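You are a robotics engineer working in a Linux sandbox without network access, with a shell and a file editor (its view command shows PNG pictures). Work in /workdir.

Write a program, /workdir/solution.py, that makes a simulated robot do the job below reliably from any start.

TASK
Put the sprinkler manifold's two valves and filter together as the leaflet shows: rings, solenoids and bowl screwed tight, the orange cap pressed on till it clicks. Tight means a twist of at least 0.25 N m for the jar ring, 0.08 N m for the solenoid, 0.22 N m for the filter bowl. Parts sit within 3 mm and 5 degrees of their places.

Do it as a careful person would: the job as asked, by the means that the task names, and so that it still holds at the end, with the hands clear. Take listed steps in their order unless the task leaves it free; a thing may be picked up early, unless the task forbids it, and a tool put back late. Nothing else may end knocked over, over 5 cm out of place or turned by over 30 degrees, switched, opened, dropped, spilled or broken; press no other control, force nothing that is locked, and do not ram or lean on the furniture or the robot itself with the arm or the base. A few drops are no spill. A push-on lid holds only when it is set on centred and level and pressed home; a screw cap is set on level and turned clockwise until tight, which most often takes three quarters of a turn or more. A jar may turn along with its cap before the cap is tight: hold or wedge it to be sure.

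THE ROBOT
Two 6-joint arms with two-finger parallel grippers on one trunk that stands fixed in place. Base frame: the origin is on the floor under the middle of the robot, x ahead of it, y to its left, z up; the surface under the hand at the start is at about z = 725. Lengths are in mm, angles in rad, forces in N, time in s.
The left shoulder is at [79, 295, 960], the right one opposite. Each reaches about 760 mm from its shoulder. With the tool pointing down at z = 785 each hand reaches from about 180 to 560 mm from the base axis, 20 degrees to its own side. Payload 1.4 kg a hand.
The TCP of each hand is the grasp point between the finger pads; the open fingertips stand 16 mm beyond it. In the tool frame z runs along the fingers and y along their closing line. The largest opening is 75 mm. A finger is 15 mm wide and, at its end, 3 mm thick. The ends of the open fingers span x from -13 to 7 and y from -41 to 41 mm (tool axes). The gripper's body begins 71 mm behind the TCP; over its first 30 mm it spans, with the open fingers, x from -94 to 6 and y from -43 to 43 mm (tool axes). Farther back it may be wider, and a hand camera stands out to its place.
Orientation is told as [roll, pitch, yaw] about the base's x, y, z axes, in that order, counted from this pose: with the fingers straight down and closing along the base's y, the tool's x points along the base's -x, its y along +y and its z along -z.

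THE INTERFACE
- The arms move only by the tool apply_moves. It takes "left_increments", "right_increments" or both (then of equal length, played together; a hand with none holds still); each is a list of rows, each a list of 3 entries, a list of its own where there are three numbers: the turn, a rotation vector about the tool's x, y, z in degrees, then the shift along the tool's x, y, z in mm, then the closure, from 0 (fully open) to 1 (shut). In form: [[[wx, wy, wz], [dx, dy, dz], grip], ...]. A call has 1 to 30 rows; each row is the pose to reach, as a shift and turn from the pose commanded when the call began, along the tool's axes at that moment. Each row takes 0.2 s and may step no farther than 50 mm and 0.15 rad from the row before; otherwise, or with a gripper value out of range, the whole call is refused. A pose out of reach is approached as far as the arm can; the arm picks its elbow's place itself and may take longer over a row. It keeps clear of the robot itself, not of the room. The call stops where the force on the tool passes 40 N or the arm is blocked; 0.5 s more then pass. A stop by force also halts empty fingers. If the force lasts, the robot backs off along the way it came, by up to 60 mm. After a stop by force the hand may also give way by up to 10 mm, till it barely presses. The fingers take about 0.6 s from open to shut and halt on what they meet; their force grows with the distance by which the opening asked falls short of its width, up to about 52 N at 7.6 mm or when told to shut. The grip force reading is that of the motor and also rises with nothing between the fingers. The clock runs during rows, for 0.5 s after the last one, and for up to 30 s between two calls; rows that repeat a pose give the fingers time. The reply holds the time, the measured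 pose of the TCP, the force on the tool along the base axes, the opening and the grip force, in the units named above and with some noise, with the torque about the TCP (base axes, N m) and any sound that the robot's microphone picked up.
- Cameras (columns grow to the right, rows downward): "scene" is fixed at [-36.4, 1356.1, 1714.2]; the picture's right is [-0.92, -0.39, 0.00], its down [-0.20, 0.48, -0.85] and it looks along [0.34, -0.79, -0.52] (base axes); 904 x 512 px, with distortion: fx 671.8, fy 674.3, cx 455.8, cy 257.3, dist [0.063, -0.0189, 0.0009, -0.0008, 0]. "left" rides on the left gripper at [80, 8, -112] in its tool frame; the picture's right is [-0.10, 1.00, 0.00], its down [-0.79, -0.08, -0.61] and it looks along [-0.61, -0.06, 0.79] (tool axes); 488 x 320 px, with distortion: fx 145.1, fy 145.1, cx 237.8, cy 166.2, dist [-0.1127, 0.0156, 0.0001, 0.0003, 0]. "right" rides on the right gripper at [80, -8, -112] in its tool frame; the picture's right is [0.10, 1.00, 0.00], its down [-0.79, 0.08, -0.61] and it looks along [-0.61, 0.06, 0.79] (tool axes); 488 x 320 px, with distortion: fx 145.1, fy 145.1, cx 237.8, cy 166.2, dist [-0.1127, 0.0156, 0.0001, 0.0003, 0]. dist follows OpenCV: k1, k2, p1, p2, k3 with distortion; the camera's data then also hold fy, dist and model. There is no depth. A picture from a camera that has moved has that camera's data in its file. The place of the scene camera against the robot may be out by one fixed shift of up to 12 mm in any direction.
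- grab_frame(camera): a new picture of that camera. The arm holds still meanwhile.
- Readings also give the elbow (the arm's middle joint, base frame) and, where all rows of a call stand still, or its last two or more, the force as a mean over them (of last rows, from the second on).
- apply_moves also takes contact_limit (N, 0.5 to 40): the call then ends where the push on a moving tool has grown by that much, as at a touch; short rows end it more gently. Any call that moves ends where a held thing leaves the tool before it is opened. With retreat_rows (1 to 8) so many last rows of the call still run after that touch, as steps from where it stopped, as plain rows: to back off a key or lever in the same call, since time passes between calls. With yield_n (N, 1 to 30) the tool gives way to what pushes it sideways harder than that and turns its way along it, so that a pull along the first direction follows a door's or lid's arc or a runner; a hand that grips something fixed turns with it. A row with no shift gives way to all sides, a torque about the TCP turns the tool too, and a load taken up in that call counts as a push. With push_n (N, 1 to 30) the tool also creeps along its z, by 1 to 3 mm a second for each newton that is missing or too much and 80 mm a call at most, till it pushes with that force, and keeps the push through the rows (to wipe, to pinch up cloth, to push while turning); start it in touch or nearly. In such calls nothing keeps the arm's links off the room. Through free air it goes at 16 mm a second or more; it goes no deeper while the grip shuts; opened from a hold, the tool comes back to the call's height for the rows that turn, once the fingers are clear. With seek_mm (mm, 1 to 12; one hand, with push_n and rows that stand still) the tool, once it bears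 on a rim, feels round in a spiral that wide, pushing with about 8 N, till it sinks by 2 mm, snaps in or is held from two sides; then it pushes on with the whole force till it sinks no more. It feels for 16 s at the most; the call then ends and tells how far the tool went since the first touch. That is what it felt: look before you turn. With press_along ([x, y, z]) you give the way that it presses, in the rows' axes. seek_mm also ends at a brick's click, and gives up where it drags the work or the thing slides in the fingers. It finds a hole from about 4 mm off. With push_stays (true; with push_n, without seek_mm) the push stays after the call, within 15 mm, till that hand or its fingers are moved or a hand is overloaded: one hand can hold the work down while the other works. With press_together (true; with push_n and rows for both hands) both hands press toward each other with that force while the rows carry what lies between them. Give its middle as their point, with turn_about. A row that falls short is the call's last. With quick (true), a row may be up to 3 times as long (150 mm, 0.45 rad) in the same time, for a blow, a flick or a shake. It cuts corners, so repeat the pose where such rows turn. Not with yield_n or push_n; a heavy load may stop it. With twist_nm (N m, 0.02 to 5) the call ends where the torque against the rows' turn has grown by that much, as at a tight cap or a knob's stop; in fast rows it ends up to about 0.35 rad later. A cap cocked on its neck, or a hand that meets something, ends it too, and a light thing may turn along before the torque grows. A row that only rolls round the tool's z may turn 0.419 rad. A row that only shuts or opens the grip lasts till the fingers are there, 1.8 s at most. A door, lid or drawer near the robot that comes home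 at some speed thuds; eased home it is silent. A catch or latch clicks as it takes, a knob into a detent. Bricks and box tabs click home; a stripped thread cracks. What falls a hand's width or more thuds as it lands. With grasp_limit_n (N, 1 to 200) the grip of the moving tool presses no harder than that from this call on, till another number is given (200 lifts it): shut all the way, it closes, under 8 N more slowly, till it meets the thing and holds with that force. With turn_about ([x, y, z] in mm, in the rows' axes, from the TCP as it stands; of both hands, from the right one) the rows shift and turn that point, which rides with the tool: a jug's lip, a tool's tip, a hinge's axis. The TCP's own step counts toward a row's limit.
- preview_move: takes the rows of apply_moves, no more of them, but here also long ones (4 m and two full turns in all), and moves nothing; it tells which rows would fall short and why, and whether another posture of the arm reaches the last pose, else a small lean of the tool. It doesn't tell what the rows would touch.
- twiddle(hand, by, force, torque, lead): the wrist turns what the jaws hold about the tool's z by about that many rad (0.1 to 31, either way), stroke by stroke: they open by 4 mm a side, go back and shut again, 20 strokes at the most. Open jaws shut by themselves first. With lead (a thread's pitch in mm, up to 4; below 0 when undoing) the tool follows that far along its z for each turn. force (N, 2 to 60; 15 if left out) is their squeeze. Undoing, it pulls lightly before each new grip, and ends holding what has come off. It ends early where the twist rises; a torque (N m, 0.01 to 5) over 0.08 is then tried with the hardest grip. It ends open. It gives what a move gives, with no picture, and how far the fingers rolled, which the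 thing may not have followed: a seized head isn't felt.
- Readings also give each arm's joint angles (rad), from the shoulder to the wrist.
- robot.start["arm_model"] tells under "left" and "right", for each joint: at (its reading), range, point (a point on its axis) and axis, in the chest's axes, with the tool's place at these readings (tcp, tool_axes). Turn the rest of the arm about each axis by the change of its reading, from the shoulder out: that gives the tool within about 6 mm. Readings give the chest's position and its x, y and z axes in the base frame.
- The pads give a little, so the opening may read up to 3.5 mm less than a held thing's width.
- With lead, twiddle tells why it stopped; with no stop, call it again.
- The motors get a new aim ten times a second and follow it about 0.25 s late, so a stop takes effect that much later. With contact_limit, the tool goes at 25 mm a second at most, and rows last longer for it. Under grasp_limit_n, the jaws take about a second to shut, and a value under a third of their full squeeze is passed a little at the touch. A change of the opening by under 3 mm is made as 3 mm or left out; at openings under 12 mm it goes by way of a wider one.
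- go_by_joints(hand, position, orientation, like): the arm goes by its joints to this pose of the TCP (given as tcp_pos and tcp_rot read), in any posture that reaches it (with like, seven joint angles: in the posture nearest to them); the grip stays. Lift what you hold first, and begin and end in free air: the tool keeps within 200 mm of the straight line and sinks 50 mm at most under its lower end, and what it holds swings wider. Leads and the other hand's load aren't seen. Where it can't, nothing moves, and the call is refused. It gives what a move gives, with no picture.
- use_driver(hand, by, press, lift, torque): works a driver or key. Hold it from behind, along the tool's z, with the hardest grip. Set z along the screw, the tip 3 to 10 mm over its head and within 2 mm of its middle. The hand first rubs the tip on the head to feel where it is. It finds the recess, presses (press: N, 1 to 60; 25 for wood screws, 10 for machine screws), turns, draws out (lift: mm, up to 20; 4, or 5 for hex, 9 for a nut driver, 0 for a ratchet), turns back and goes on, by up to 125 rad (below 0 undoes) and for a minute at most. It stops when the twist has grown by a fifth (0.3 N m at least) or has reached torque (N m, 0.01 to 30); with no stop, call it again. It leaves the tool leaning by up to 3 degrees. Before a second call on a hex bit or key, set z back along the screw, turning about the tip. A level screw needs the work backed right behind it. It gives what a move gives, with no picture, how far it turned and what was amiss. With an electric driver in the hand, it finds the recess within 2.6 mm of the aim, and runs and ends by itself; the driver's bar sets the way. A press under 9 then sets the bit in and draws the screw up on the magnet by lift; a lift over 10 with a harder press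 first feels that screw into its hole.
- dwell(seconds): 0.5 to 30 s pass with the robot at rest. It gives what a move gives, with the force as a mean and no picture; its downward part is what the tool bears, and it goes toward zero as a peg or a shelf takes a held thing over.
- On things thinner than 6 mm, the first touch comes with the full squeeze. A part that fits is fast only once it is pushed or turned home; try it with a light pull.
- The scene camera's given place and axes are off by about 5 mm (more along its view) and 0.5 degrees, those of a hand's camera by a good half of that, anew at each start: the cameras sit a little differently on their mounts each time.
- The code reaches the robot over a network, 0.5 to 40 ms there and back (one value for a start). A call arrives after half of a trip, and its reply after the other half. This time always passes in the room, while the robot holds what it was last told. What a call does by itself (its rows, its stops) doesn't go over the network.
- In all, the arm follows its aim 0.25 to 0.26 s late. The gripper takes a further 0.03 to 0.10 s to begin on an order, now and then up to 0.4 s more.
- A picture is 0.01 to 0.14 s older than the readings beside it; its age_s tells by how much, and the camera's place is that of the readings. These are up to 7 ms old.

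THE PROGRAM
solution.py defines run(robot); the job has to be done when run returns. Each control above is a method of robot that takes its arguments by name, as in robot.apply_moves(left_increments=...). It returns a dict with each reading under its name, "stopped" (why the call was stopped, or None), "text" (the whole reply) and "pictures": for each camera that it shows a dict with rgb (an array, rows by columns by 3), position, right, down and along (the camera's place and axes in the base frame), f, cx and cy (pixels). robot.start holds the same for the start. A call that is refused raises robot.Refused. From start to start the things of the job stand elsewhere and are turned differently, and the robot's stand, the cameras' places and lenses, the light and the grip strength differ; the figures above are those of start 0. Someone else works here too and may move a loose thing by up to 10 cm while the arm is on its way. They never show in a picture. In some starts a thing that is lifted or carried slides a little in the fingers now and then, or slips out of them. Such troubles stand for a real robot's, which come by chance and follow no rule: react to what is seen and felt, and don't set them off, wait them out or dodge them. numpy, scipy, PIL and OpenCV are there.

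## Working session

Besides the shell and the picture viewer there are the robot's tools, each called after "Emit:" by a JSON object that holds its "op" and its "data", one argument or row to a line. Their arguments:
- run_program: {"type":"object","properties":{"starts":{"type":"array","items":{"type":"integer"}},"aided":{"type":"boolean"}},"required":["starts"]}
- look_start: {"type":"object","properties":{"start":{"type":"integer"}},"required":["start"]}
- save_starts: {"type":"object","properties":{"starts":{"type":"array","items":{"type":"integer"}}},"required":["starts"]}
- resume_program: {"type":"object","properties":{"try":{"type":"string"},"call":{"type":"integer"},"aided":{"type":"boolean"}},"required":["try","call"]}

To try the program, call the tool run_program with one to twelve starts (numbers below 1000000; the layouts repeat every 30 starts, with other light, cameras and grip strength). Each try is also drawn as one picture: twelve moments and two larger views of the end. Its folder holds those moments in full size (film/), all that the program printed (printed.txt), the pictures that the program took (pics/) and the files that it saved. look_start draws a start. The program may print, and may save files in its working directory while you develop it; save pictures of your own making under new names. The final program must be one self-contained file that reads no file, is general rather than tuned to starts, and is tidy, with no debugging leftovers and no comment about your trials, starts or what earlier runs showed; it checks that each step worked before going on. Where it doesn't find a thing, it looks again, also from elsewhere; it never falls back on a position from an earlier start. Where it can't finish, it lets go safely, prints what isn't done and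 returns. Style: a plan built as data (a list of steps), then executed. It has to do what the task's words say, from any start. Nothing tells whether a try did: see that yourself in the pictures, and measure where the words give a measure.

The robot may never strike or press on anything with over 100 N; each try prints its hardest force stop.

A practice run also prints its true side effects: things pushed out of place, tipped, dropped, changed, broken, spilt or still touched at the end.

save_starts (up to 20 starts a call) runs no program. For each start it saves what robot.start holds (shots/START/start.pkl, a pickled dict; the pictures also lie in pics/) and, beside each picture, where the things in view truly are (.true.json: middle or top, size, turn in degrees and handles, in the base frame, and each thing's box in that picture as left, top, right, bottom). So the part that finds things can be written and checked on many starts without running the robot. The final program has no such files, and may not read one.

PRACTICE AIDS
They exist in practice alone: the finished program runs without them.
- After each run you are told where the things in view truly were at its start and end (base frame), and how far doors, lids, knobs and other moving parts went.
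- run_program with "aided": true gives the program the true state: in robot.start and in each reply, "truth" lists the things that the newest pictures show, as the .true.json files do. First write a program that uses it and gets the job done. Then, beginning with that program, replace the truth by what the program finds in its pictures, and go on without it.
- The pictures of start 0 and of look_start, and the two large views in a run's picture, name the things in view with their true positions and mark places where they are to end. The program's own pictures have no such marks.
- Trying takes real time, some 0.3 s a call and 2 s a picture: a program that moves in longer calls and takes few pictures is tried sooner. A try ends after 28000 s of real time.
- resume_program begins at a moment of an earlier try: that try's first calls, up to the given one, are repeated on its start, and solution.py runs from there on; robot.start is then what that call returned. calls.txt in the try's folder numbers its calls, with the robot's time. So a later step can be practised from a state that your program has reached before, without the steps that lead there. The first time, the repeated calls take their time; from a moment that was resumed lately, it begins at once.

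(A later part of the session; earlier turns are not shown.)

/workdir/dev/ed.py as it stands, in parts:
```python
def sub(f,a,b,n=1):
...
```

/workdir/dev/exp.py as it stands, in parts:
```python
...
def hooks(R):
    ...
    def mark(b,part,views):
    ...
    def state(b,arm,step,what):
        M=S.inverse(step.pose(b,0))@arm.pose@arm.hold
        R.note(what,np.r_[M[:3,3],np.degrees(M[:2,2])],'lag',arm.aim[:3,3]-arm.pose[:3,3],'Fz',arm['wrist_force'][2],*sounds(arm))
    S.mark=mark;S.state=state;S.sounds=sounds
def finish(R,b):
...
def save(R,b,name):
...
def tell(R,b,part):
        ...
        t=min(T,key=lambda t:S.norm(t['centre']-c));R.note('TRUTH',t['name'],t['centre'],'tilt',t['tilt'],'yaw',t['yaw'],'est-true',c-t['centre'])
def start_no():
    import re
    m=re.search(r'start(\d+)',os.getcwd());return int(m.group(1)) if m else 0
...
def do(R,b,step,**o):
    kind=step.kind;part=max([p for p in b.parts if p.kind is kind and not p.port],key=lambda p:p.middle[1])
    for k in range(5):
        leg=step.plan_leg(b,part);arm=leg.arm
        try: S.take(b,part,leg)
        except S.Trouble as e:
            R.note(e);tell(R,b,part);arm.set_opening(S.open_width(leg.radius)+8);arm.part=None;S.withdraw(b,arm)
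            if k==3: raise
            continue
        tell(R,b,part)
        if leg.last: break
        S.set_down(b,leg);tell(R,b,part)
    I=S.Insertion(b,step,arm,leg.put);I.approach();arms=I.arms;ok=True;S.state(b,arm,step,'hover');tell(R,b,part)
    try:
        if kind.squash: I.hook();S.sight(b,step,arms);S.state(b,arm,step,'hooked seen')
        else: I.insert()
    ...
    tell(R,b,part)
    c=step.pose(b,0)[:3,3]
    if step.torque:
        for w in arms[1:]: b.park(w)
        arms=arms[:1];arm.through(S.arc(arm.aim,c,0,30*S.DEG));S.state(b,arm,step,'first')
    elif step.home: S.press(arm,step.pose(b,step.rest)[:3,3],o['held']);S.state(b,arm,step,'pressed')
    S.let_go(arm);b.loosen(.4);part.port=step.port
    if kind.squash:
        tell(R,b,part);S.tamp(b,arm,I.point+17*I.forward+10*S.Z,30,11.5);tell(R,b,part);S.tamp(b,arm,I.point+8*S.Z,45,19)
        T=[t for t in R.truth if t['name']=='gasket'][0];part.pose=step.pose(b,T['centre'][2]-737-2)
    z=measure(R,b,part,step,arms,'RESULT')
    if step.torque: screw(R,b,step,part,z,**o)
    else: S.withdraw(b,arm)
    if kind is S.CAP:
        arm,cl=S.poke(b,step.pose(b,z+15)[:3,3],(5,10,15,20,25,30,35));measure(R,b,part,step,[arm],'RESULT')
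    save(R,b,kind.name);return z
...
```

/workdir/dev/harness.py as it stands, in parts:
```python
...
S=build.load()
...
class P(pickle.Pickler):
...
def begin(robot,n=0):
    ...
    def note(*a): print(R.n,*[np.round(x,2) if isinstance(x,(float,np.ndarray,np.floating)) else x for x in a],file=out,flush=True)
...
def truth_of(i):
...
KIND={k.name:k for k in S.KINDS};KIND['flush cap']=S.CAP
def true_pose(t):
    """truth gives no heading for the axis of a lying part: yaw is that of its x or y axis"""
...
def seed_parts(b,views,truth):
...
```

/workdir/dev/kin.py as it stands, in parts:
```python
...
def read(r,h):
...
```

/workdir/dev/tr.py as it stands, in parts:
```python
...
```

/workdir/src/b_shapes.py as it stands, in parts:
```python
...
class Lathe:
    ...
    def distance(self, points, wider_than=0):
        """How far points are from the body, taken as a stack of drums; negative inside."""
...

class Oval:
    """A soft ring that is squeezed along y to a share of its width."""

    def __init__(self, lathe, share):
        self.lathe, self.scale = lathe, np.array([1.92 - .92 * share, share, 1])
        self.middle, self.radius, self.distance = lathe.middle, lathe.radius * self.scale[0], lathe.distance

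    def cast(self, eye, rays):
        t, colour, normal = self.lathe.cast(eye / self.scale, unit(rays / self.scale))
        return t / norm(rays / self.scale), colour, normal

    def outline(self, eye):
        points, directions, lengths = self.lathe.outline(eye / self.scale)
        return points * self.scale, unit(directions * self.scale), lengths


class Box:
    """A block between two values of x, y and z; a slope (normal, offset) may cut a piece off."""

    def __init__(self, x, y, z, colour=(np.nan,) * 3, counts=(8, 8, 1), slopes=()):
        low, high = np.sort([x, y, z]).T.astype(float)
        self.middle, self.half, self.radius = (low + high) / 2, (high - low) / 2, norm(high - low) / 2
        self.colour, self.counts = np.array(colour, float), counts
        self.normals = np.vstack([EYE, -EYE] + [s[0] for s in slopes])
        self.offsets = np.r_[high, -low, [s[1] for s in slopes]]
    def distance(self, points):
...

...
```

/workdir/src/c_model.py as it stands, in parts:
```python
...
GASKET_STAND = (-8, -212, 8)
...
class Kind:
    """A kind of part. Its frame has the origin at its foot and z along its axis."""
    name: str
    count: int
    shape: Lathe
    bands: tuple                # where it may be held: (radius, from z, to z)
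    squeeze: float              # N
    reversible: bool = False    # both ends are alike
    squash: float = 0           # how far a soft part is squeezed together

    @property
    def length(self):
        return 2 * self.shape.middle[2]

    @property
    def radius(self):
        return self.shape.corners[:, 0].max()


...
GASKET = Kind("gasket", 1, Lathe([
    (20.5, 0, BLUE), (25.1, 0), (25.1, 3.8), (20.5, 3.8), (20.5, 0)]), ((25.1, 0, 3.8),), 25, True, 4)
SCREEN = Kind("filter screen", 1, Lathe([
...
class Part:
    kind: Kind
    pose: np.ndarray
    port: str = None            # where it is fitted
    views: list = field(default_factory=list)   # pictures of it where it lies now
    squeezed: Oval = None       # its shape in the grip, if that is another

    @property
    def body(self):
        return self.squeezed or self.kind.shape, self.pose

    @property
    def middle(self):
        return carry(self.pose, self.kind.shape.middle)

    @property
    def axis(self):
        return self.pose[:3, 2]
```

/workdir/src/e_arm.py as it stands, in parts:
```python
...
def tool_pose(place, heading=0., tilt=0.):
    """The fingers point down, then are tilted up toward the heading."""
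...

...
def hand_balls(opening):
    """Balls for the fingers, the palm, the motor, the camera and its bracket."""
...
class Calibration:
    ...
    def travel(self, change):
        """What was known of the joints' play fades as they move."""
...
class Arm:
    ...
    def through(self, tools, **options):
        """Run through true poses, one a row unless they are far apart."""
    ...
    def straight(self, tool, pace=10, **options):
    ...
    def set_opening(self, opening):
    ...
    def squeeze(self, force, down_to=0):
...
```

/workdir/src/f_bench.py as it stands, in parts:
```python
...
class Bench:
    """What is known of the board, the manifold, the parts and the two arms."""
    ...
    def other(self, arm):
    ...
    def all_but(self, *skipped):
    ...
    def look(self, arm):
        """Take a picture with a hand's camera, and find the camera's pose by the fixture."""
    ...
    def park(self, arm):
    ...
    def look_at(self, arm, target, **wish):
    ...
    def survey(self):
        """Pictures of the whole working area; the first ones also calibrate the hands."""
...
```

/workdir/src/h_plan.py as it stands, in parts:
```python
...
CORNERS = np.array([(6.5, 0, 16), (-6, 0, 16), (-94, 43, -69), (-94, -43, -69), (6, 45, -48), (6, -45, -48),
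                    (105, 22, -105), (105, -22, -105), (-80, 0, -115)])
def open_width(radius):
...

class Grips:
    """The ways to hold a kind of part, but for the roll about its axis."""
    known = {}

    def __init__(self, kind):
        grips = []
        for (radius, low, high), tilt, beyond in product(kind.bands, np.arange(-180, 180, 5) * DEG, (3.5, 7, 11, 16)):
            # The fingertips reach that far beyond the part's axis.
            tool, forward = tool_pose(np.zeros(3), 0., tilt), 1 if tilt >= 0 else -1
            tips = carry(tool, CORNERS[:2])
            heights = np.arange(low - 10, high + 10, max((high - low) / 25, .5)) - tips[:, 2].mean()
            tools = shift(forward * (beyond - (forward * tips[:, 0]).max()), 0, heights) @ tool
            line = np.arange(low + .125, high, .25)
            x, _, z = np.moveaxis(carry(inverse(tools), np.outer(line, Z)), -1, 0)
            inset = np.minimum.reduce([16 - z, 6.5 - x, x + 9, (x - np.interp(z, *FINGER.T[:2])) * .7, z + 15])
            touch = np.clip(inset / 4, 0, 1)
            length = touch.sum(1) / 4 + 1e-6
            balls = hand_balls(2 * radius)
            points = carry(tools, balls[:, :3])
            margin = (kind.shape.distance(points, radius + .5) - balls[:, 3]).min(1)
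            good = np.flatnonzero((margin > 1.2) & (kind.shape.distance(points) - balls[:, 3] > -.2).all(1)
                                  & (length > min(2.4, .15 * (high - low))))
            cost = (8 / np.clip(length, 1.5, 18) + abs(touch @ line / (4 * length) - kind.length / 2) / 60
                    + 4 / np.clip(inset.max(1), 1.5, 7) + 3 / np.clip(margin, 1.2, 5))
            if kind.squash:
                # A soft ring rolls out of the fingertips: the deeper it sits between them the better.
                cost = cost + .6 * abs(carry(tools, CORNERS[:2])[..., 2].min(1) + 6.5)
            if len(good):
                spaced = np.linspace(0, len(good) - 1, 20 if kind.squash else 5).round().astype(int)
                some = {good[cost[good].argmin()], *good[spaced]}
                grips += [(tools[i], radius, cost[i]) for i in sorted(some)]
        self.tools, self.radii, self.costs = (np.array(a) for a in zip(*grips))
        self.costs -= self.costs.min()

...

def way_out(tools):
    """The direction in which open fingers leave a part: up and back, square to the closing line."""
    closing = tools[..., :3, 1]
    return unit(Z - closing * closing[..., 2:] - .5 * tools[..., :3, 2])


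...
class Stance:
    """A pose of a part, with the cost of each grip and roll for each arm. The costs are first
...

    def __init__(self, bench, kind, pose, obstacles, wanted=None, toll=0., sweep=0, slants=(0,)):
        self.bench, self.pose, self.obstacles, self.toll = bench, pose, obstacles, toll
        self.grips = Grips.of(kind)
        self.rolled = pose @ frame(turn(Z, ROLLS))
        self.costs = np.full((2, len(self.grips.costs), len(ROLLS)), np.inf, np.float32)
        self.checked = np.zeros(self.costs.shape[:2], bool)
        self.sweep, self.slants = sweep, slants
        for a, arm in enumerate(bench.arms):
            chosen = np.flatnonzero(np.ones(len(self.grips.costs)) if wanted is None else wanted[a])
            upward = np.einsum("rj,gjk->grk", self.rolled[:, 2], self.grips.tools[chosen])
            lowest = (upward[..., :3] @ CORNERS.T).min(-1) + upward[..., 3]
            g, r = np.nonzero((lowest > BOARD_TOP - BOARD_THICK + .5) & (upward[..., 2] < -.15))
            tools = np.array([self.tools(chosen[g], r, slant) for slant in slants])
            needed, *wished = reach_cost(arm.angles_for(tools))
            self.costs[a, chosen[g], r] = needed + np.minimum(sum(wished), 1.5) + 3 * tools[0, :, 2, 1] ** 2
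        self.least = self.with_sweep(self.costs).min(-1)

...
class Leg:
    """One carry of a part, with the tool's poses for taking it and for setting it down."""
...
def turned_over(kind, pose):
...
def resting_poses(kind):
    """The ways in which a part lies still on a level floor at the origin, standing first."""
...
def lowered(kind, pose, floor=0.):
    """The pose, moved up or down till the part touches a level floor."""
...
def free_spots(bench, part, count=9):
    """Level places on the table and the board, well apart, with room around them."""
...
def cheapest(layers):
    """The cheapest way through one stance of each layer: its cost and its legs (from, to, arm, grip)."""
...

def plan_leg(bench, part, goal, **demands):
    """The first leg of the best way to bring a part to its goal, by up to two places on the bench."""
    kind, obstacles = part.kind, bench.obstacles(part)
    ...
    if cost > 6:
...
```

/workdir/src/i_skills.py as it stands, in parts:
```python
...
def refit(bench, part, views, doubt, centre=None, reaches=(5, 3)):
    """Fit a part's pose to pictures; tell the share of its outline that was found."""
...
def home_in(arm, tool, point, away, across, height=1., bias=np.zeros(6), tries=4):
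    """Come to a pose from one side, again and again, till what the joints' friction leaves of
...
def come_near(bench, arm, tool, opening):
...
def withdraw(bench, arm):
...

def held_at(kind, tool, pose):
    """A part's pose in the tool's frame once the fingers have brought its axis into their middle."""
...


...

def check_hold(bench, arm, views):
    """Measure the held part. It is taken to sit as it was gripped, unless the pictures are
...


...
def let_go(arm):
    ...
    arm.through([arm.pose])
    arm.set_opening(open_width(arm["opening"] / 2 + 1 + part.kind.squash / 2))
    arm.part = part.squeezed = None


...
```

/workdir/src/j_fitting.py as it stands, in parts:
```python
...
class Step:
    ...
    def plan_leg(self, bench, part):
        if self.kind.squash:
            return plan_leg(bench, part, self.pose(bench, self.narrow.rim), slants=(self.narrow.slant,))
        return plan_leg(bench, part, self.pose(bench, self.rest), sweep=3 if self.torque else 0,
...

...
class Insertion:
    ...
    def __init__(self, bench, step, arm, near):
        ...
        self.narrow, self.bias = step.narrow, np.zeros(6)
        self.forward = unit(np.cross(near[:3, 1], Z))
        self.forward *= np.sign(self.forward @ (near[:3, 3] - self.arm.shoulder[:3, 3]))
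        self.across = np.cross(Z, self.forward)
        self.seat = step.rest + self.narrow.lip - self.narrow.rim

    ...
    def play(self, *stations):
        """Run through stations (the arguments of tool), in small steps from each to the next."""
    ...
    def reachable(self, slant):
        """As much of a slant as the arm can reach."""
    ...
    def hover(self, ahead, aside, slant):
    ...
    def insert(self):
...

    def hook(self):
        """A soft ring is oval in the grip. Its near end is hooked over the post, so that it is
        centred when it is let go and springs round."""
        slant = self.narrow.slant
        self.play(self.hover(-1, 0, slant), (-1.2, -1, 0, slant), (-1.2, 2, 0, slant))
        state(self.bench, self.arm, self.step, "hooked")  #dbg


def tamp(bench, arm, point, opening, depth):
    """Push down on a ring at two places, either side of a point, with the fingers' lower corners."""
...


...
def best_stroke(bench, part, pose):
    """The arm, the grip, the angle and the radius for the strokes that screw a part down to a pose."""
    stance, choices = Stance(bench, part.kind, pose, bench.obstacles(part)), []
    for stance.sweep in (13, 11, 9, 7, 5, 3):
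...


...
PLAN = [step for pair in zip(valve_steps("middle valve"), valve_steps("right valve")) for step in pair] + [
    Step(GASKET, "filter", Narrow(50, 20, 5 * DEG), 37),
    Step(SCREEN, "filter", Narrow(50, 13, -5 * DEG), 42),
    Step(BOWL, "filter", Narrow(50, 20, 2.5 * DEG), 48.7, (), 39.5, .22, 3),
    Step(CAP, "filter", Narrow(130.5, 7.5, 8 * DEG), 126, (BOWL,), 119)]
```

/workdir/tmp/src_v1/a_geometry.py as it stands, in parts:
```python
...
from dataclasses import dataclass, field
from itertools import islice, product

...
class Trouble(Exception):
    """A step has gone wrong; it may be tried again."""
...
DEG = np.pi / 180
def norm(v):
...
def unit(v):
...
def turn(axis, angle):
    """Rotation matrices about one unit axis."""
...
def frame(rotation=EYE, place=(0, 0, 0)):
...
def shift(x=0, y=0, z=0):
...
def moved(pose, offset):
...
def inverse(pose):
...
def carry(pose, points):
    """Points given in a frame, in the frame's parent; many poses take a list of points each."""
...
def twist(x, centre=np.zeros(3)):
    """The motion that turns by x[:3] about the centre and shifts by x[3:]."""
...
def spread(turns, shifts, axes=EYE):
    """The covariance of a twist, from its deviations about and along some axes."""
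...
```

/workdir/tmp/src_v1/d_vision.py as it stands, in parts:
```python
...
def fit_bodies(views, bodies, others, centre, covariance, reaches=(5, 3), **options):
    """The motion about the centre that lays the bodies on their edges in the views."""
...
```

```bash
cd /workdir; for s in 0 1 4 6 15 24; do echo "== $s"; python dev/tr.py 15_$s 0 2000 'look|miss|fingers |guide|board' | awk '/plan filter bowl/{p=1} p{print}' | grep -v "^[0-9]* refit\|^ " | sed -e 's/stopped right stopped in //; s/stopped left stopped in //;s/(.* hand): the held thing left the tool.*/LEFT/; s/TRUTH filter bowl//; s/; the commanded.*//' | head -14 | cut -c1-210; done
```

```text
== 0
118 plan filter bowl 3.3 [('right', -45, 38.9, [0, 0, 1, 282, -244, 725]), ('left', 45, 36.9, [0, 0, 1, 612.6, 142.3, 785.7])]
127 shut 37.8 37.8 35.6
128  [718, -233, 771] tilt 89 yaw -83.0 est-true [2.3 -0.4 -14.4]
129 row 11 LEFT
129 the arm was stopped on its way
129 wall 440 robot 422 cpu 17
== 1
104 plan filter bowl 4.8 [('right', 100, 44.2, [0.7, 0.7, 0.1, 261.9, -113.1, 749]), ('right', 70, 39.3, [-0, 0, 1, 624.9, -10.1, 785.7])]
110 shut 37.1 37.8 35.9
111  [684, -370, 776] tilt 95 yaw -148.0 est-true [3.1 0.3 -16.4]
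113 hold [0.6 0.6 0.3 0.5] False
118  [297, -89, 747] tilt 95 yaw 110.0 est-true [0.1 2.0 5.9]
118 plan filter bowl 0.8 [('right', 70, 39.3, [-0, 0, 1, 625, -9.8, 785.7])]
124 shut 37.4 37.8 35.4
125  [296, -88, 764] tilt 94 yaw 117.0 est-true [1.2 0.7 -11.1]
125 no clear way for the arm
125 wall 288 robot 267 cpu 20
== 4
126 plan filter bowl 4.3 [('right', 90, 44.2, [0.7, 0.7, 0.1, 258.9, -245.1, 749]), ('right', 60, 39.3, [-0, 0, 1, 577, -22.7, 785.7])]
135 shut 38.1 37.8 35.9
136  [644, -401, 774] tilt 95 yaw -20.0 est-true [3.9 0.1 -15.1]
138 hold [0.6 0.6 0.4 0.4] False
143  [298, -207, 747] tilt 95 yaw 132.0 est-true [-1.7 -1.0 5.9]
143 plan filter bowl 0.7 [('right', 60, 39.3, [-0, 0, 1, 577.2, -22.1, 785.7])]
149 shut 38.1 37.8 36.7
150  [298, -207, 765] tilt 95 yaw 133.0 est-true [-1.2 -1.0 -12.2]
150 no clear way for the arm
150 wall 381 robot 350 cpu 28
== 6
106 plan filter bowl 2.9 [('right', -50, 36.5, [0, 0, 1, 283, -134, 725]), ('left', 40, 29.6, [-0, 0, 1, 568.8, 162.7, 785.7])]
114 shut 0.0 37.8 31.9
114  [634, -174, 759] tilt 95 yaw -149.0 est-true [-32.7 -5.9 0.4]
116 plan filter bowl 2.9 [('right', -50, 36.5, [0, 0, 1, 283, -134, 725]), ('left', 40, 29.6, [-0, 0, 1, 568.8, 163.2, 785.7])]
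122 shut 0.0 37.8 39.2
122  [667, -133, 756] tilt 90 yaw 62.0 est-true [-65.7 -46.9 3.4]
124 plan filter bowl 2.9 [('right', -50, 36.5, [0, 0, 1, 283, -134, 725]), ('left', 40, 29.6, [-0, 0, 1, 568.7, 163.3, 785.7])]
131 shut 0.0 37.8 13.1
131  [667, -133, 756] tilt 90 yaw 62.0 est-true [-65.7 -46.9 3.3]
133 plan filter bowl 2.9 [('right', -50, 36.5, [0, 0, 1, 283, -134, 725]), ('left', 40, 29.6, [-0, 0, 1, 568.6, 163.2, 785.7])]
139 shut 0.0 37.8 41.2
139  [667, -133, 756] tilt 90 yaw 62.0 est-true [-65.7 -46.9 3.3]
141 wall 336 robot 306 cpu 28
== 15
111 plan filter bowl 0.6 [('right', 45, 36.9, [-0, 0, 1, 581, 54.1, 785.7])]
119 shut 0.0 37.8 41.1
119  [610, -223, 782] tilt 0 yaw -91.0 est-true [17.7 -67.2 -0.2]
121 plan filter bowl 0.6 [('right', 45, 36.9, [-0, 0, 1, 580.6, 54.9, 785.7])]
127 shut 0.0 37.8 14.8
127  [610, -223, 782] tilt 0 yaw -91.0 est-true [17.7 -67.2 -0.1]
129 plan filter bowl 0.6 [('right', 45, 36.9, [-0, 0, 1, 580.6, 55, 785.7])]
135 shut 0.0 37.8 31.1
135  [610, -223, 782] tilt 0 yaw -91.0 est-true [17.7 -67.2 -0.0]
137 plan filter bowl 0.6 [('right', 45, 36.9, [-0, 0, 1, 580.5, 55.1, 785.7])]
143 shut 0.0 37.8 27.5
143  [610, -223, 782] tilt 0 yaw -91.0 est-true [17.7 -67.2 -0.0]
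145 wall 323 robot 303 cpu 18
== 24
114 plan filter bowl 3.8 [('right', 135, 53.7, [0.7, 0.7, 0.1, 253.9, 233.9, 749]), ('left', 50, 36.9, [0, 0, 1, 616.8, 141.5, 785.7])]
122 shut 0.0 37.8 29.7
122  [767, -209, 748] tilt 97 yaw -159.0 est-true [-74.8 -45.7 11.4]
124 plan filter bowl 3.8 [('right', 135, 53.7, [0.7, 0.7, 0.1, 253.9, 233.9, 749]), ('left', 50, 36.9, [0, 0, 1, 616.8, 141.5, 785.7])]
131 shut 0.0 37.8 39.5
131  [767, -209, 748] tilt 97 yaw -159.0 est-true [-74.9 -45.7 11.5]
133 plan filter bowl 3.8 [('right', 135, 53.7, [0.7, 0.7, 0.1, 253.9, 233.9, 749]), ('left', 50, 36.9, [0, 0, 1, 616.8, 141.5, 785.7])]
140 shut 0.0 37.8 34.1
140  [767, -209, 748] tilt 97 yaw -159.0 est-true [-74.9 -45.7 11.6]
142 plan filter bowl 3.8 [('right', 135, 53.7, [0.7, 0.7, 0.1, 253.9, 233.9, 749]), ('left', 50, 36.9, [0, 0, 1, 616.8, 141.5, 785.7])]
149 shut 0.0 37.8 40.6
149  [767, -209, 748] tilt 97 yaw -159.0 est-true [-75.0 -45.7 11.6]
151 wall 452 robot 420 cpu 30
```

```bash
cd /workdir/dev; cp -r ../src ../tmp/src_v2; cat ed.py; cat > e1.py <<'E'
from ed import sub
import re
def cut(f,a,b,new=''):
    p=f'/workdir/src/{f}.py';s=open(p).read();i=s.index(a);j=s.index(b,i);open(p,'w').write(s[:i]+new+s[j:])
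cut('b_shapes','class Oval:','class Box:')
cut('h_plan','class Grips:','def way_out','''def band_grips(kind):
    """Grips across a part's round bands: the tool's pose on the part, half the width held and a cost."""
    for (radius, low, high), tilt, beyond in product(kind.bands, np.arange(-180, 180, 5) * DEG, (3.5, 7, 11, 16)):
        # The fingertips reach that far beyond the part's axis.
        tool, forward = tool_pose(np.zeros(3), 0., tilt), 1 if tilt >= 0 else -1
        tips = carry(tool, CORNERS[:2])
        heights = np.arange(low - 10, high + 10, max((high - low) / 25, .5)) - tips[:, 2].mean()
        tools = shift(forward * (beyond - (forward * tips[:, 0]).max()), 0, heights) @ tool
        line = np.arange(low + .125, high, .25)
        x, _, z = np.moveaxis(carry(inverse(tools), np.outer(line, Z)), -1, 0)
        inset = np.minimum.reduce([16 - z, 6.5 - x, x + 9, (x - np.interp(z, *FINGER.T[:2])) * .7, z + 15])
        touch = np.clip(inset / 4, 0, 1)
        length = touch.sum(1) / 4 + 1e-6
        balls = hand_balls(2 * radius)
        points = carry(tools, balls[:, :3])
        margin = (kind.shape.distance(points, radius + .5) - balls[:, 3]).min(1)
        good = np.flatnonzero((margin > 1.2) & (kind.shape.distance(points) - balls[:, 3] > -.2).all(1)
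                              & (length > min(2.4, .15 * (high - low))))
        cost = (8 / np.clip(length, 1.5, 18) + abs(touch @ line / (4 * length) - kind.length / 2) / 60
                + 4 / np.clip(inset.max(1), 1.5, 7) + 3 / np.clip(margin, 1.2, 5))
        if len(good):
            for i in sorted({good[cost[good].argmin()], *good[np.linspace(0, len(good) - 1, 5).round().astype(int)]}):
                yield tools[i], radius, cost[i]


def tips_at(place, tilt):
    """The tool's pose with the lowest stretch of the fingertips just above a place."""
    tool = tool_pose(np.zeros(3), 0., tilt)
    low, high = sorted(carry(tool, CORNERS[:2]), key=lambda corner: corner[2])
    return moved(tool, place - low - (high - low) * [1, 1, 0] * np.interp(abs(tilt), (0, 30 * DEG), (.5, .12)))


def wall_grips(kind):
    """A soft ring stays round when it is held by its wall."""
    half = np.ptp(kind.shape.corners[:, 0]) / 2
    for tilt, side in product(np.arange(-20, 61, 5) * DEG, (1, -1)):
        yield tips_at((0, side * (kind.radius - half), .7), tilt), half, 2 * abs(tilt)


def pinches(kind):
    """Grips across a soft ring, with the fingers reaching well below it."""
    for tilt in np.arange(-30, 41, 5) * DEG:
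        yield tips_at((0, 0, -7), tilt), kind.radius, 3 * abs(tilt - PINCH[0] * DEG) * 3  #dbg


PINCH = [0]  #dbg


class Grips:
    """The ways to hold a kind of part, but for the roll about its axis."""

    def __init__(self, grips):
        self.tools, self.radii, self.costs = (np.array(a) for a in zip(*grips))
        self.costs -= self.costs.min()

    @staticmethod
    @cache
    def of(kind):
        return Grips(wall_grips(kind) if kind.soft else band_grips(kind))


''')
E
python e1.py
```

```text
def sub(f,a,b,n=1):
    f='/workdir/'+f if not f.startswith('/') else f
    s=open(f).read();assert s.count(a)>=1,(f,a);open(f,'w').write(s.replace(a,b) if n==0 else s.replace(a,b,n))
```

```bash
cd /workdir/dev; cat >> ed.py <<'E'
def cut(f,a,b,new=''):
    p=f'/workdir/src/{f}.py';s=open(p).read();i=s.index(a);j=s.index(b,i) if b else len(s);open(p,'w').write(s[:i]+new+s[j:])
E
cat > e1.py <<'E'
from ed import *
sub('src/a_geometry.py','from itertools','from functools import cache\nfrom itertools')
sub('src/c_model.py',"    squash: float = 0           # how far a soft part is squeezed together\n","    soft: bool = False\n")
sub('src/c_model.py',"((25.1, 0, 3.8),), 25, True, 4)","(), 15, True, True)")
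sub('src/c_model.py',"    squeezed: Oval = None       # its shape in the grip, if that is another\n","")
sub('src/c_model.py',"self.squeezed or self.kind.shape","self.kind.shape")
f='src/h_plan.py'
sub(f,"def __init__(self, bench, kind, pose, obstacles, wanted=None, toll=0., sweep=0, slants=(0,)):\n        self.bench, self.pose, self.obstacles, self.toll = bench, pose, obstacles, toll\n        self.grips = Grips.of(kind)\n",
"def __init__(self, bench, grips, pose, obstacles, wanted=None, toll=0., sweep=0, slants=(0,)):\n        self.bench, self.grips, self.pose, self.obstacles, self.toll = bench, grips, pose, obstacles, toll\n")
cut('h_plan','def plan_leg',None,'''def first_leg(bench, part, legs):
    if legs is None:
        raise Trouble(f"no way to take the {part.kind.name}")
    note("plan", part.kind.name, [(bench.arms[a].hand, round(np.arctan2(s.grips.tools[g][0, 2], -s.grips.tools[g][2, 2]) / DEG), np.round(carry(s.grips.tools[g], 16 * Z)[2], 1).item(), np.round(t.pose[:3, 2:].T.ravel(), 1).tolist()) for s, t, a, g in legs])  #dbg
    start, stop, a, g = legs[0]
    part.pose = start.pose
    return Leg(bench.arms[a], start.grips.radii[g], start.tool(a, g), stop.tool(a, g), stop.pose, len(legs) == 1)


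def plan_leg(bench, part, goal, **demands):
    """The first leg of the best way to bring a part to its goal, by up to two places on the bench."""
    kind, grips, obstacles = part.kind, Grips.of(part.kind), bench.obstacles(part)
    starts = [Stance(bench, grips, pose, obstacles)
              for pose in [part.pose] + [turned_over(kind, part.pose)] * kind.reversible]
    end = Stance(bench, grips, goal, obstacles, **demands)
    cost, legs = cheapest([starts, [end]])
    if cost > 6:
        wanted = np.isfinite(np.min([s.least for s in starts + [end]], 0))
        stops = []
        for spot in free_spots(bench, part):
            standing, *lying = resting_poses(kind)
            stops.append(Stance(bench, grips, moved(standing, spot), obstacles, wanted, 2))
            if abs(part.axis[2] - 1) > .3:
                leans = (0, -9 * DEG, 9 * DEG) if kind.length < 2 * kind.radius else (0,)
                for pose, lean, heading in product(lying, leans, np.arange(8) * 45 * DEG):
                    pose = lowered(kind, frame(turn(Z, heading) @ turn(Y, lean)) @ pose)
                    stops.append(Stance(bench, grips, moved(pose, spot), obstacles, wanted, 2.5 + 6 * abs(lean)))
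        for count in (1, 2):
            if stops and cost > 7 * count - 1:
                cost, legs = min((cost, legs), cheapest([starts] + [stops] * count + [[end]]), key=lambda c: c[0])
    return first_leg(bench, part, legs)
''')
sub(f,"    return Leg(bench.arms[a], start.grips.radii[g], start.tool(a, g), stop.tool(a, g), stop.pose, len(legs) == 1)","    return Leg(bench.arms[a], start.grips.radii[g], start.tool(a, g), stop.tool(a, g), stop.pose, len(legs) == 1)")
cut('i_skills','def held_at','def check_hold','''def held_at(kind, tool, pose, grip):
    """A part's pose in the tool's frame once the fingers have brought it into their middle."""
    hold = inverse(tool) @ pose @ shift(*kind.shape.middle)
    axis = unit(hold[:3, 2] * [1, 0, 1])
    place = hold[:3, 3] * [1, 0, 1] + inverse(grip)[:3, 3] * Y
    return frame(np.stack([np.cross(Y, axis), Y, axis], 1), place) @ shift(*-kind.shape.middle)


def reach_for(bench, part, leg):
    """Bring the open fingers round a part; the grip is returned."""
    grip = inverse(part.pose) @ leg.take
    come_near(bench, leg.arm, leg.take, open_width(leg.radius))
    part.views.append(bench.look(leg.arm))
    refit(bench, part, part.views, spread(.3 * DEG, (1, 1, .3)))
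    tool = part.pose @ grip
    if part.kind.soft:
        tool = moved(tool, -DEEPER[0] * Z)
    home_in(leg.arm, tool, tool[:3, 3], 6 * way_out(tool), 1.3, .9, tries=3)
    part.views, part.port = [], None
    return grip


DEEPER = [.7]  #dbg
LOOSE = [20, 1, 6, 42]  #dbg


def take(bench, part, leg):
    arm, kind = leg.arm, part.kind
    grip = reach_for(bench, part, leg)
    arm.squeeze(kind.squeeze)
    note("shut", arm["opening"], 2 * leg.radius, arm["gripper_force"])  #dbg
    if not max(2 * leg.radius - 5, 1) < arm["opening"] < 2 * leg.radius + 2:
        raise Trouble(f"the fingers missed the {kind.name}")
    arm.part = part
    arm.hold = arm.taken = held_at(kind, arm.pose, part.pose, grip)
    if not arm.straight(moved(arm.aim, 22 * Z), 6):
        raise Trouble(f"the {kind.name} slipped")


def take_off_stand(bench, part):
    """On its stand a soft ring's wall cannot be got at. It is pinched across, worked up the stand
    by twisting to and fro, and laid on the bench."""
    grips, obstacles = Grips(pinches(part.kind)), bench.obstacles(part)
    stops = [Stance(bench, grips, shift(*spot + 9 * Z), obstacles, toll=norm(spot - part.middle) / 200)
             for spot in free_spots(bench, part)]
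    start = Stance(bench, grips, frame(EYE, part.pose[:3, 3]), obstacles, sweep=3)
    leg = first_leg(bench, part, cheapest([[start], stops])[1] if stops else None)
    arm = leg.arm
    reach_for(bench, part, leg)
    swing, rise, force, width = LOOSE  #dbg
    arm.squeeze(force, width)
    state(bench, arm, None, "pinched")  #dbg
    tool, rows = arm.aim, np.arange(1, 11) / 5
    for height in np.arange(0, 14, 2 * rise):
        turns = -swing * DEG * (1 - abs(rows - 1))
        arm.through(twist(np.outer(turns, np.eye(6)[2]) + np.outer(height + rise * rows, np.eye(6)[5]), part.middle) @ tool)
        state(bench, arm, None, "worked")  #dbg
    arm.straight(moved(arm.aim, 12 * Z), 3)
    state(bench, arm, None, "lifted")  #dbg
    bench.travel(arm, moved(leg.put, 20 * Z))
    state(bench, arm, None, "over")  #dbg
    arm.straight(leg.put, 5)
    arm.set_opening(open_width(leg.radius))
    part.pose = moved(leg.target, -9 * Z)
    withdraw(bench, arm)


''')
sub('src/i_skills.py','''    arm.set_opening(open_width(arm["opening"] / 2 + 1 + part.kind.squash / 2))
    arm.part = part.squeezed = None''','''    arm.set_opening(open_width(arm["opening"] / 2 + 1))
    arm.part = None''')
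f='src/j_fitting.py'
sub(f,'''        if self.kind.squash:
            return plan_leg(bench, part, self.pose(bench, self.narrow.rim), slants=(self.narrow.slant,))''','''        if self.kind.soft:
            return plan_leg(bench, part, self.pose(bench, self.narrow.rim + 3))''')
sub(f,'''        self.forward = unit(np.cross(near[:3, 1], Z))
        self.forward *= np.sign(self.forward @ (near[:3, 3] - self.arm.shoulder[:3, 3]))
''','''        if step.kind.soft:
            self.forward = unit(near[:3, 1] * [1, 1, 0]) * -np.sign(arm.hold[1, 3])
        else:
            self.forward = unit(np.cross(near[:3, 1], Z))
            self.forward *= np.sign(self.forward @ (near[:3, 3] - self.arm.shoulder[:3, 3]))
''')
cut('j_fitting','    def hook(self):','def tamp','''    def hook(self):
        """A ring that is held by its wall is hooked over the post and drawn against it, so that
        it drops when it is let go."""
        slant = self.reachable(self.narrow.slant)
        self.play(self.hover(-2.5, 0, slant), (-1.2, -2.5, 0, slant), (-1.7, 2, 0, slant))
        state(self.bench, self.arm, self.step, "hooked")  #dbg


''')
sub(f,"Stance(bench, part.kind, pose,","Stance(bench, Grips.of(part.kind), pose,")
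f='dev/exp.py'
sub(f,"        M=S.inverse(step.pose(b,0))@arm.pose@arm.hold\n","""        if step is None:
            g=[t for t in R.truth or [] if t['name']=='gasket'];R.note(what,arm['opening'],arm['gripper_force'],'tip',S.carry(arm.pose,S.CORNERS[:2])[:,2].min()-737,g and (g[0].get('centre'),g[0].get('tilt'),g[0].get('yaw')));return
        M=S.inverse(step.pose(b,0))@arm.pose@arm.hold\n""")
sub(f,"kind.squash","kind.soft",0)
sub(f,"    for k in range(5):\n        leg=","""    if kind.soft:
        for k in range(3):
            S.take_off_stand(b,part);reseed(R,b,part,b.arms[1])
            if S.norm(S.carry(S.inverse(b.board),part.middle)[:2]-S.GASKET_STAND[:2])>3: break
    for k in range(5):
        leg=""")
sub(f,"S.withdraw(b,arm)\n            if k==3","S.withdraw(b,arm);reseed(R,b,part,arm)\n            if k==3")
sub(f,"def start_no","""def reseed(R,b,part,arm):
    V=[b.look(arm)];c=S.carry(S.inverse(b.W),part.middle)
    t=min([t for t in R.truth if KIND.get(t['name']) is part.kind and 'centre' in t],key=lambda t:S.norm(t['centre']-c));c=S.carry(b.W,t['centre']);part.pose=S.moved(part.pose,c-part.middle)
    b.park(b.other(arm));V=[b.look_at(arm,c,aside=a) for a in (-.5,.5)];best=[]
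    for M in true_pose(t):
        M=b.W@M;m,_,sh=S.fit_bodies(V,[(part.kind.shape,M)],b.all_but(part),c,S.spread(.03 if t['tilt']%180 else 1e-4,(1,1,.3)),(4,3));best.append((sh,m@M))
    part.pose=max(best,key=lambda a:a[0])[1];part.views=V;tell(R,b,part);S.mark(b,part,V)
def start_no""")
sub(f,"""        tell(R,b,part);S.tamp(b,arm,I.point+17*I.forward+10*S.Z,30,11.5);tell(R,b,part);S.tamp(b,arm,I.point+8*S.Z,45,19)
""","""        S.withdraw(b,arm);b.look(arms[-1]);tell(R,b,part)
""")
E
python e1.py; cat dry.py | head -60; cat > ../solution.py <<'E'
import sys
sys.path.insert(0,'/workdir/dev')
from exp import *
def run(robot):
    R=begin(robot);hooks(R);b=None;n=start_no()
    V={0:(0,20,1,6,42),1:(0,20,1,6,42),2:(0,0,1,6,42),3:(0,0,1,6,42),4:(30,20,1,6,42),6:(30,20,1,6,42),9:(30,0,1,6,42),10:(30,0,1,6,42),15:(0,20,1,15,42),24:(15,20,1,15,38),27:(15,20,1,6,38),29:(15,0,1,15,42)}[n]
    S.PINCH[0]=V[0];S.LOOSE[:]=V[1:]
    try:
        b=S.Bench(R);V=b.survey();seed_parts(b,V,truth_of(n));save(R,b,'survey');del V
        do(R,b,S.PLAN[12])
    except Exception: R.note(traceback.format_exc())
    finally: finish(R,b)
E
```

```text
"""run solution.py on the mock"""
from mock import *
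import importlib.util
os.makedirs('/workdir/tmp/dry',exist_ok=True);os.chdir('/workdir/tmp/dry')
sp=importlib.util.spec_from_file_location('solx','/workdir/solution.py');m=importlib.util.module_from_spec(sp);sp.loader.exec_module(m)
M=Mock(int(sys.argv[1]) if len(sys.argv)>1 else 0);M.start['truth']=truth_of(0)
old=S.Arm.squeeze
def sq(a,f,d=0):
    old(a,f,d);a.reply[a.hand+'_opening']=M.w
    M.st[a.hand+'_opening']=M.w
S.Arm.squeeze=sq
ow=S.open_width
def ow2(r): M.w=2*r;return ow(r)
S.open_width=ow2
import exp
m.run(M)
```

```bash
cd /workdir/dev; timeout 500 python dry.py 2>&1 | tail -5; grep -v "look\|miss\|refit" ../tmp/dry/trace.txt | cut -c1-200 | tail -32
```

```text
65 worked 42.0 0.0 tip 12.39 ([582.0, -162.0, 747.0], 0, -90.0)
66 worked 42.0 0.0 tip 14.39 ([582.0, -162.0, 747.0], 0, -90.0)
67 lifted 42.0 0.0 tip 26.39 ([582.0, -162.0, 747.0], 0, -90.0)
68 over 42.0 0.0 tip 10.0 ([582.0, -162.0, 747.0], 0, -90.0)
76 TRUTH gasket [582.0, -162.0, 747.0] tilt 0 yaw -90.0 est-true [0.5  0.21 0.  ]
76 plan gasket [('right', 15, -5.3, [0.0, 0.0, 1.0, 387.0, -64.0, 734.0])]
81 pinched 50.2 0.0 tip 0.39 ([582.0, -162.0, 747.0], 0, -90.0)
82 worked 42.0 0.0 tip 2.39 ([582.0, -162.0, 747.0], 0, -90.0)
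83 worked 42.0 0.0 tip 4.39 ([582.0, -162.0, 747.0], 0, -90.0)
84 worked 42.0 0.0 tip 6.39 ([582.0, -162.0, 747.0], 0, -90.0)
85 worked 42.0 0.0 tip 8.39 ([582.0, -162.0, 747.0], 0, -90.0)
86 worked 42.0 0.0 tip 10.39 ([582.0, -162.0, 747.0], 0, -90.0)
87 worked 42.0 0.0 tip 12.39 ([582.0, -162.0, 747.0], 0, -90.0)
88 worked 42.0 0.0 tip 14.39 ([582.0, -162.0, 747.0], 0, -90.0)
89 lifted 42.0 0.0 tip 26.39 ([582.0, -162.0, 747.0], 0, -90.0)
90 over 42.0 0.0 tip 10.0 ([582.0, -162.0, 747.0], 0, -90.0)
98 TRUTH gasket [582.0, -162.0, 747.0] tilt 0 yaw -90.0 est-true [0.49 0.22 0.  ]
98 Traceback (most recent call last):
  File "/workdir/solution.py", line 10, in run
    do(R,b,S.PLAN[12])
    ~~^^^^^^^^^^^^^^^^
  File "/workdir/dev/exp.py", line 46, in do
    leg=step.plan_leg(b,part);arm=leg.arm
  File "/workdir/src/j_fitting.py", line 29, in plan_leg
    return plan_leg(bench, part, self.pose(bench, self.narrow.rim + 3))
  File "/workdir/src/h_plan.py", line 241, in plan_leg
    return first_leg(bench, part, legs)
  File "/workdir/src/h_plan.py", line 213, in first_leg
    raise Trouble(f"no way to take the {part.kind.name}")
sol.Trouble: no way to take the gasket

98 wall 11 robot 5 cpu 12
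```

```bash
cd /workdir/dev; sed -i 's/^m.run(M)/exp.reseed=lambda *a:None\nm.run(M)/' dry.py; timeout 500 python dry.py 2>&1 | tail -5; grep -v "look\|miss\|refit" ../tmp/dry/trace.txt | cut -c1-200 | tail -16
```

```text
61 hover [-0.11  0.16 56.91  2.53  4.32] lag [0. 0. 0.] Fz -0.7
61 TRUTH gasket [582.0, -162.0, 747.0] tilt 0 yaw -90.0 est-true [ 46.67 298.9   54.06]
64 guide [-0.02 -0.07 -0.01] 0.72
64 guide [ 0.04 -0.05 -0.03] 0.59
64 hold [0.03 0.05 0.03 0.06] False
65 entry [ 1.25  2.16 55.76  2.5   4.33] lag [0. 0. 0.] Fz -0.7
66 hooked [-1.   -1.73 48.3   2.5   4.33] lag [0. 0. 0.] Fz -0.7
68 guide [0.01 0.   0.07] 0.6
68 guide [-0.    0.04  0.06] 0.57
68 hold [0.03 0.02 0.03 0.04] False
68 hooked seen [-1.3  -1.82 47.66  2.73  4.52] lag [ 0.  0. -0.] Fz -0.7
68 TRUTH gasket [582.0, -162.0, 747.0] tilt 0 yaw -90.0 est-true [ 46.79 296.23  39.56]
72 TRUTH gasket [582.0, -162.0, 747.0] tilt 0 yaw -90.0 est-true [ 46.8  296.4   39.56]
74 TRUTH gasket [582.0, -162.0, 747.0] tilt 0 yaw -90.0 est-true [ 48.   298.06  -0.69]
74 RESULT gasket [0.02 0.01 7.41] [ 0.   -0.02]
75 wall 11 robot 5 cpu 11
```

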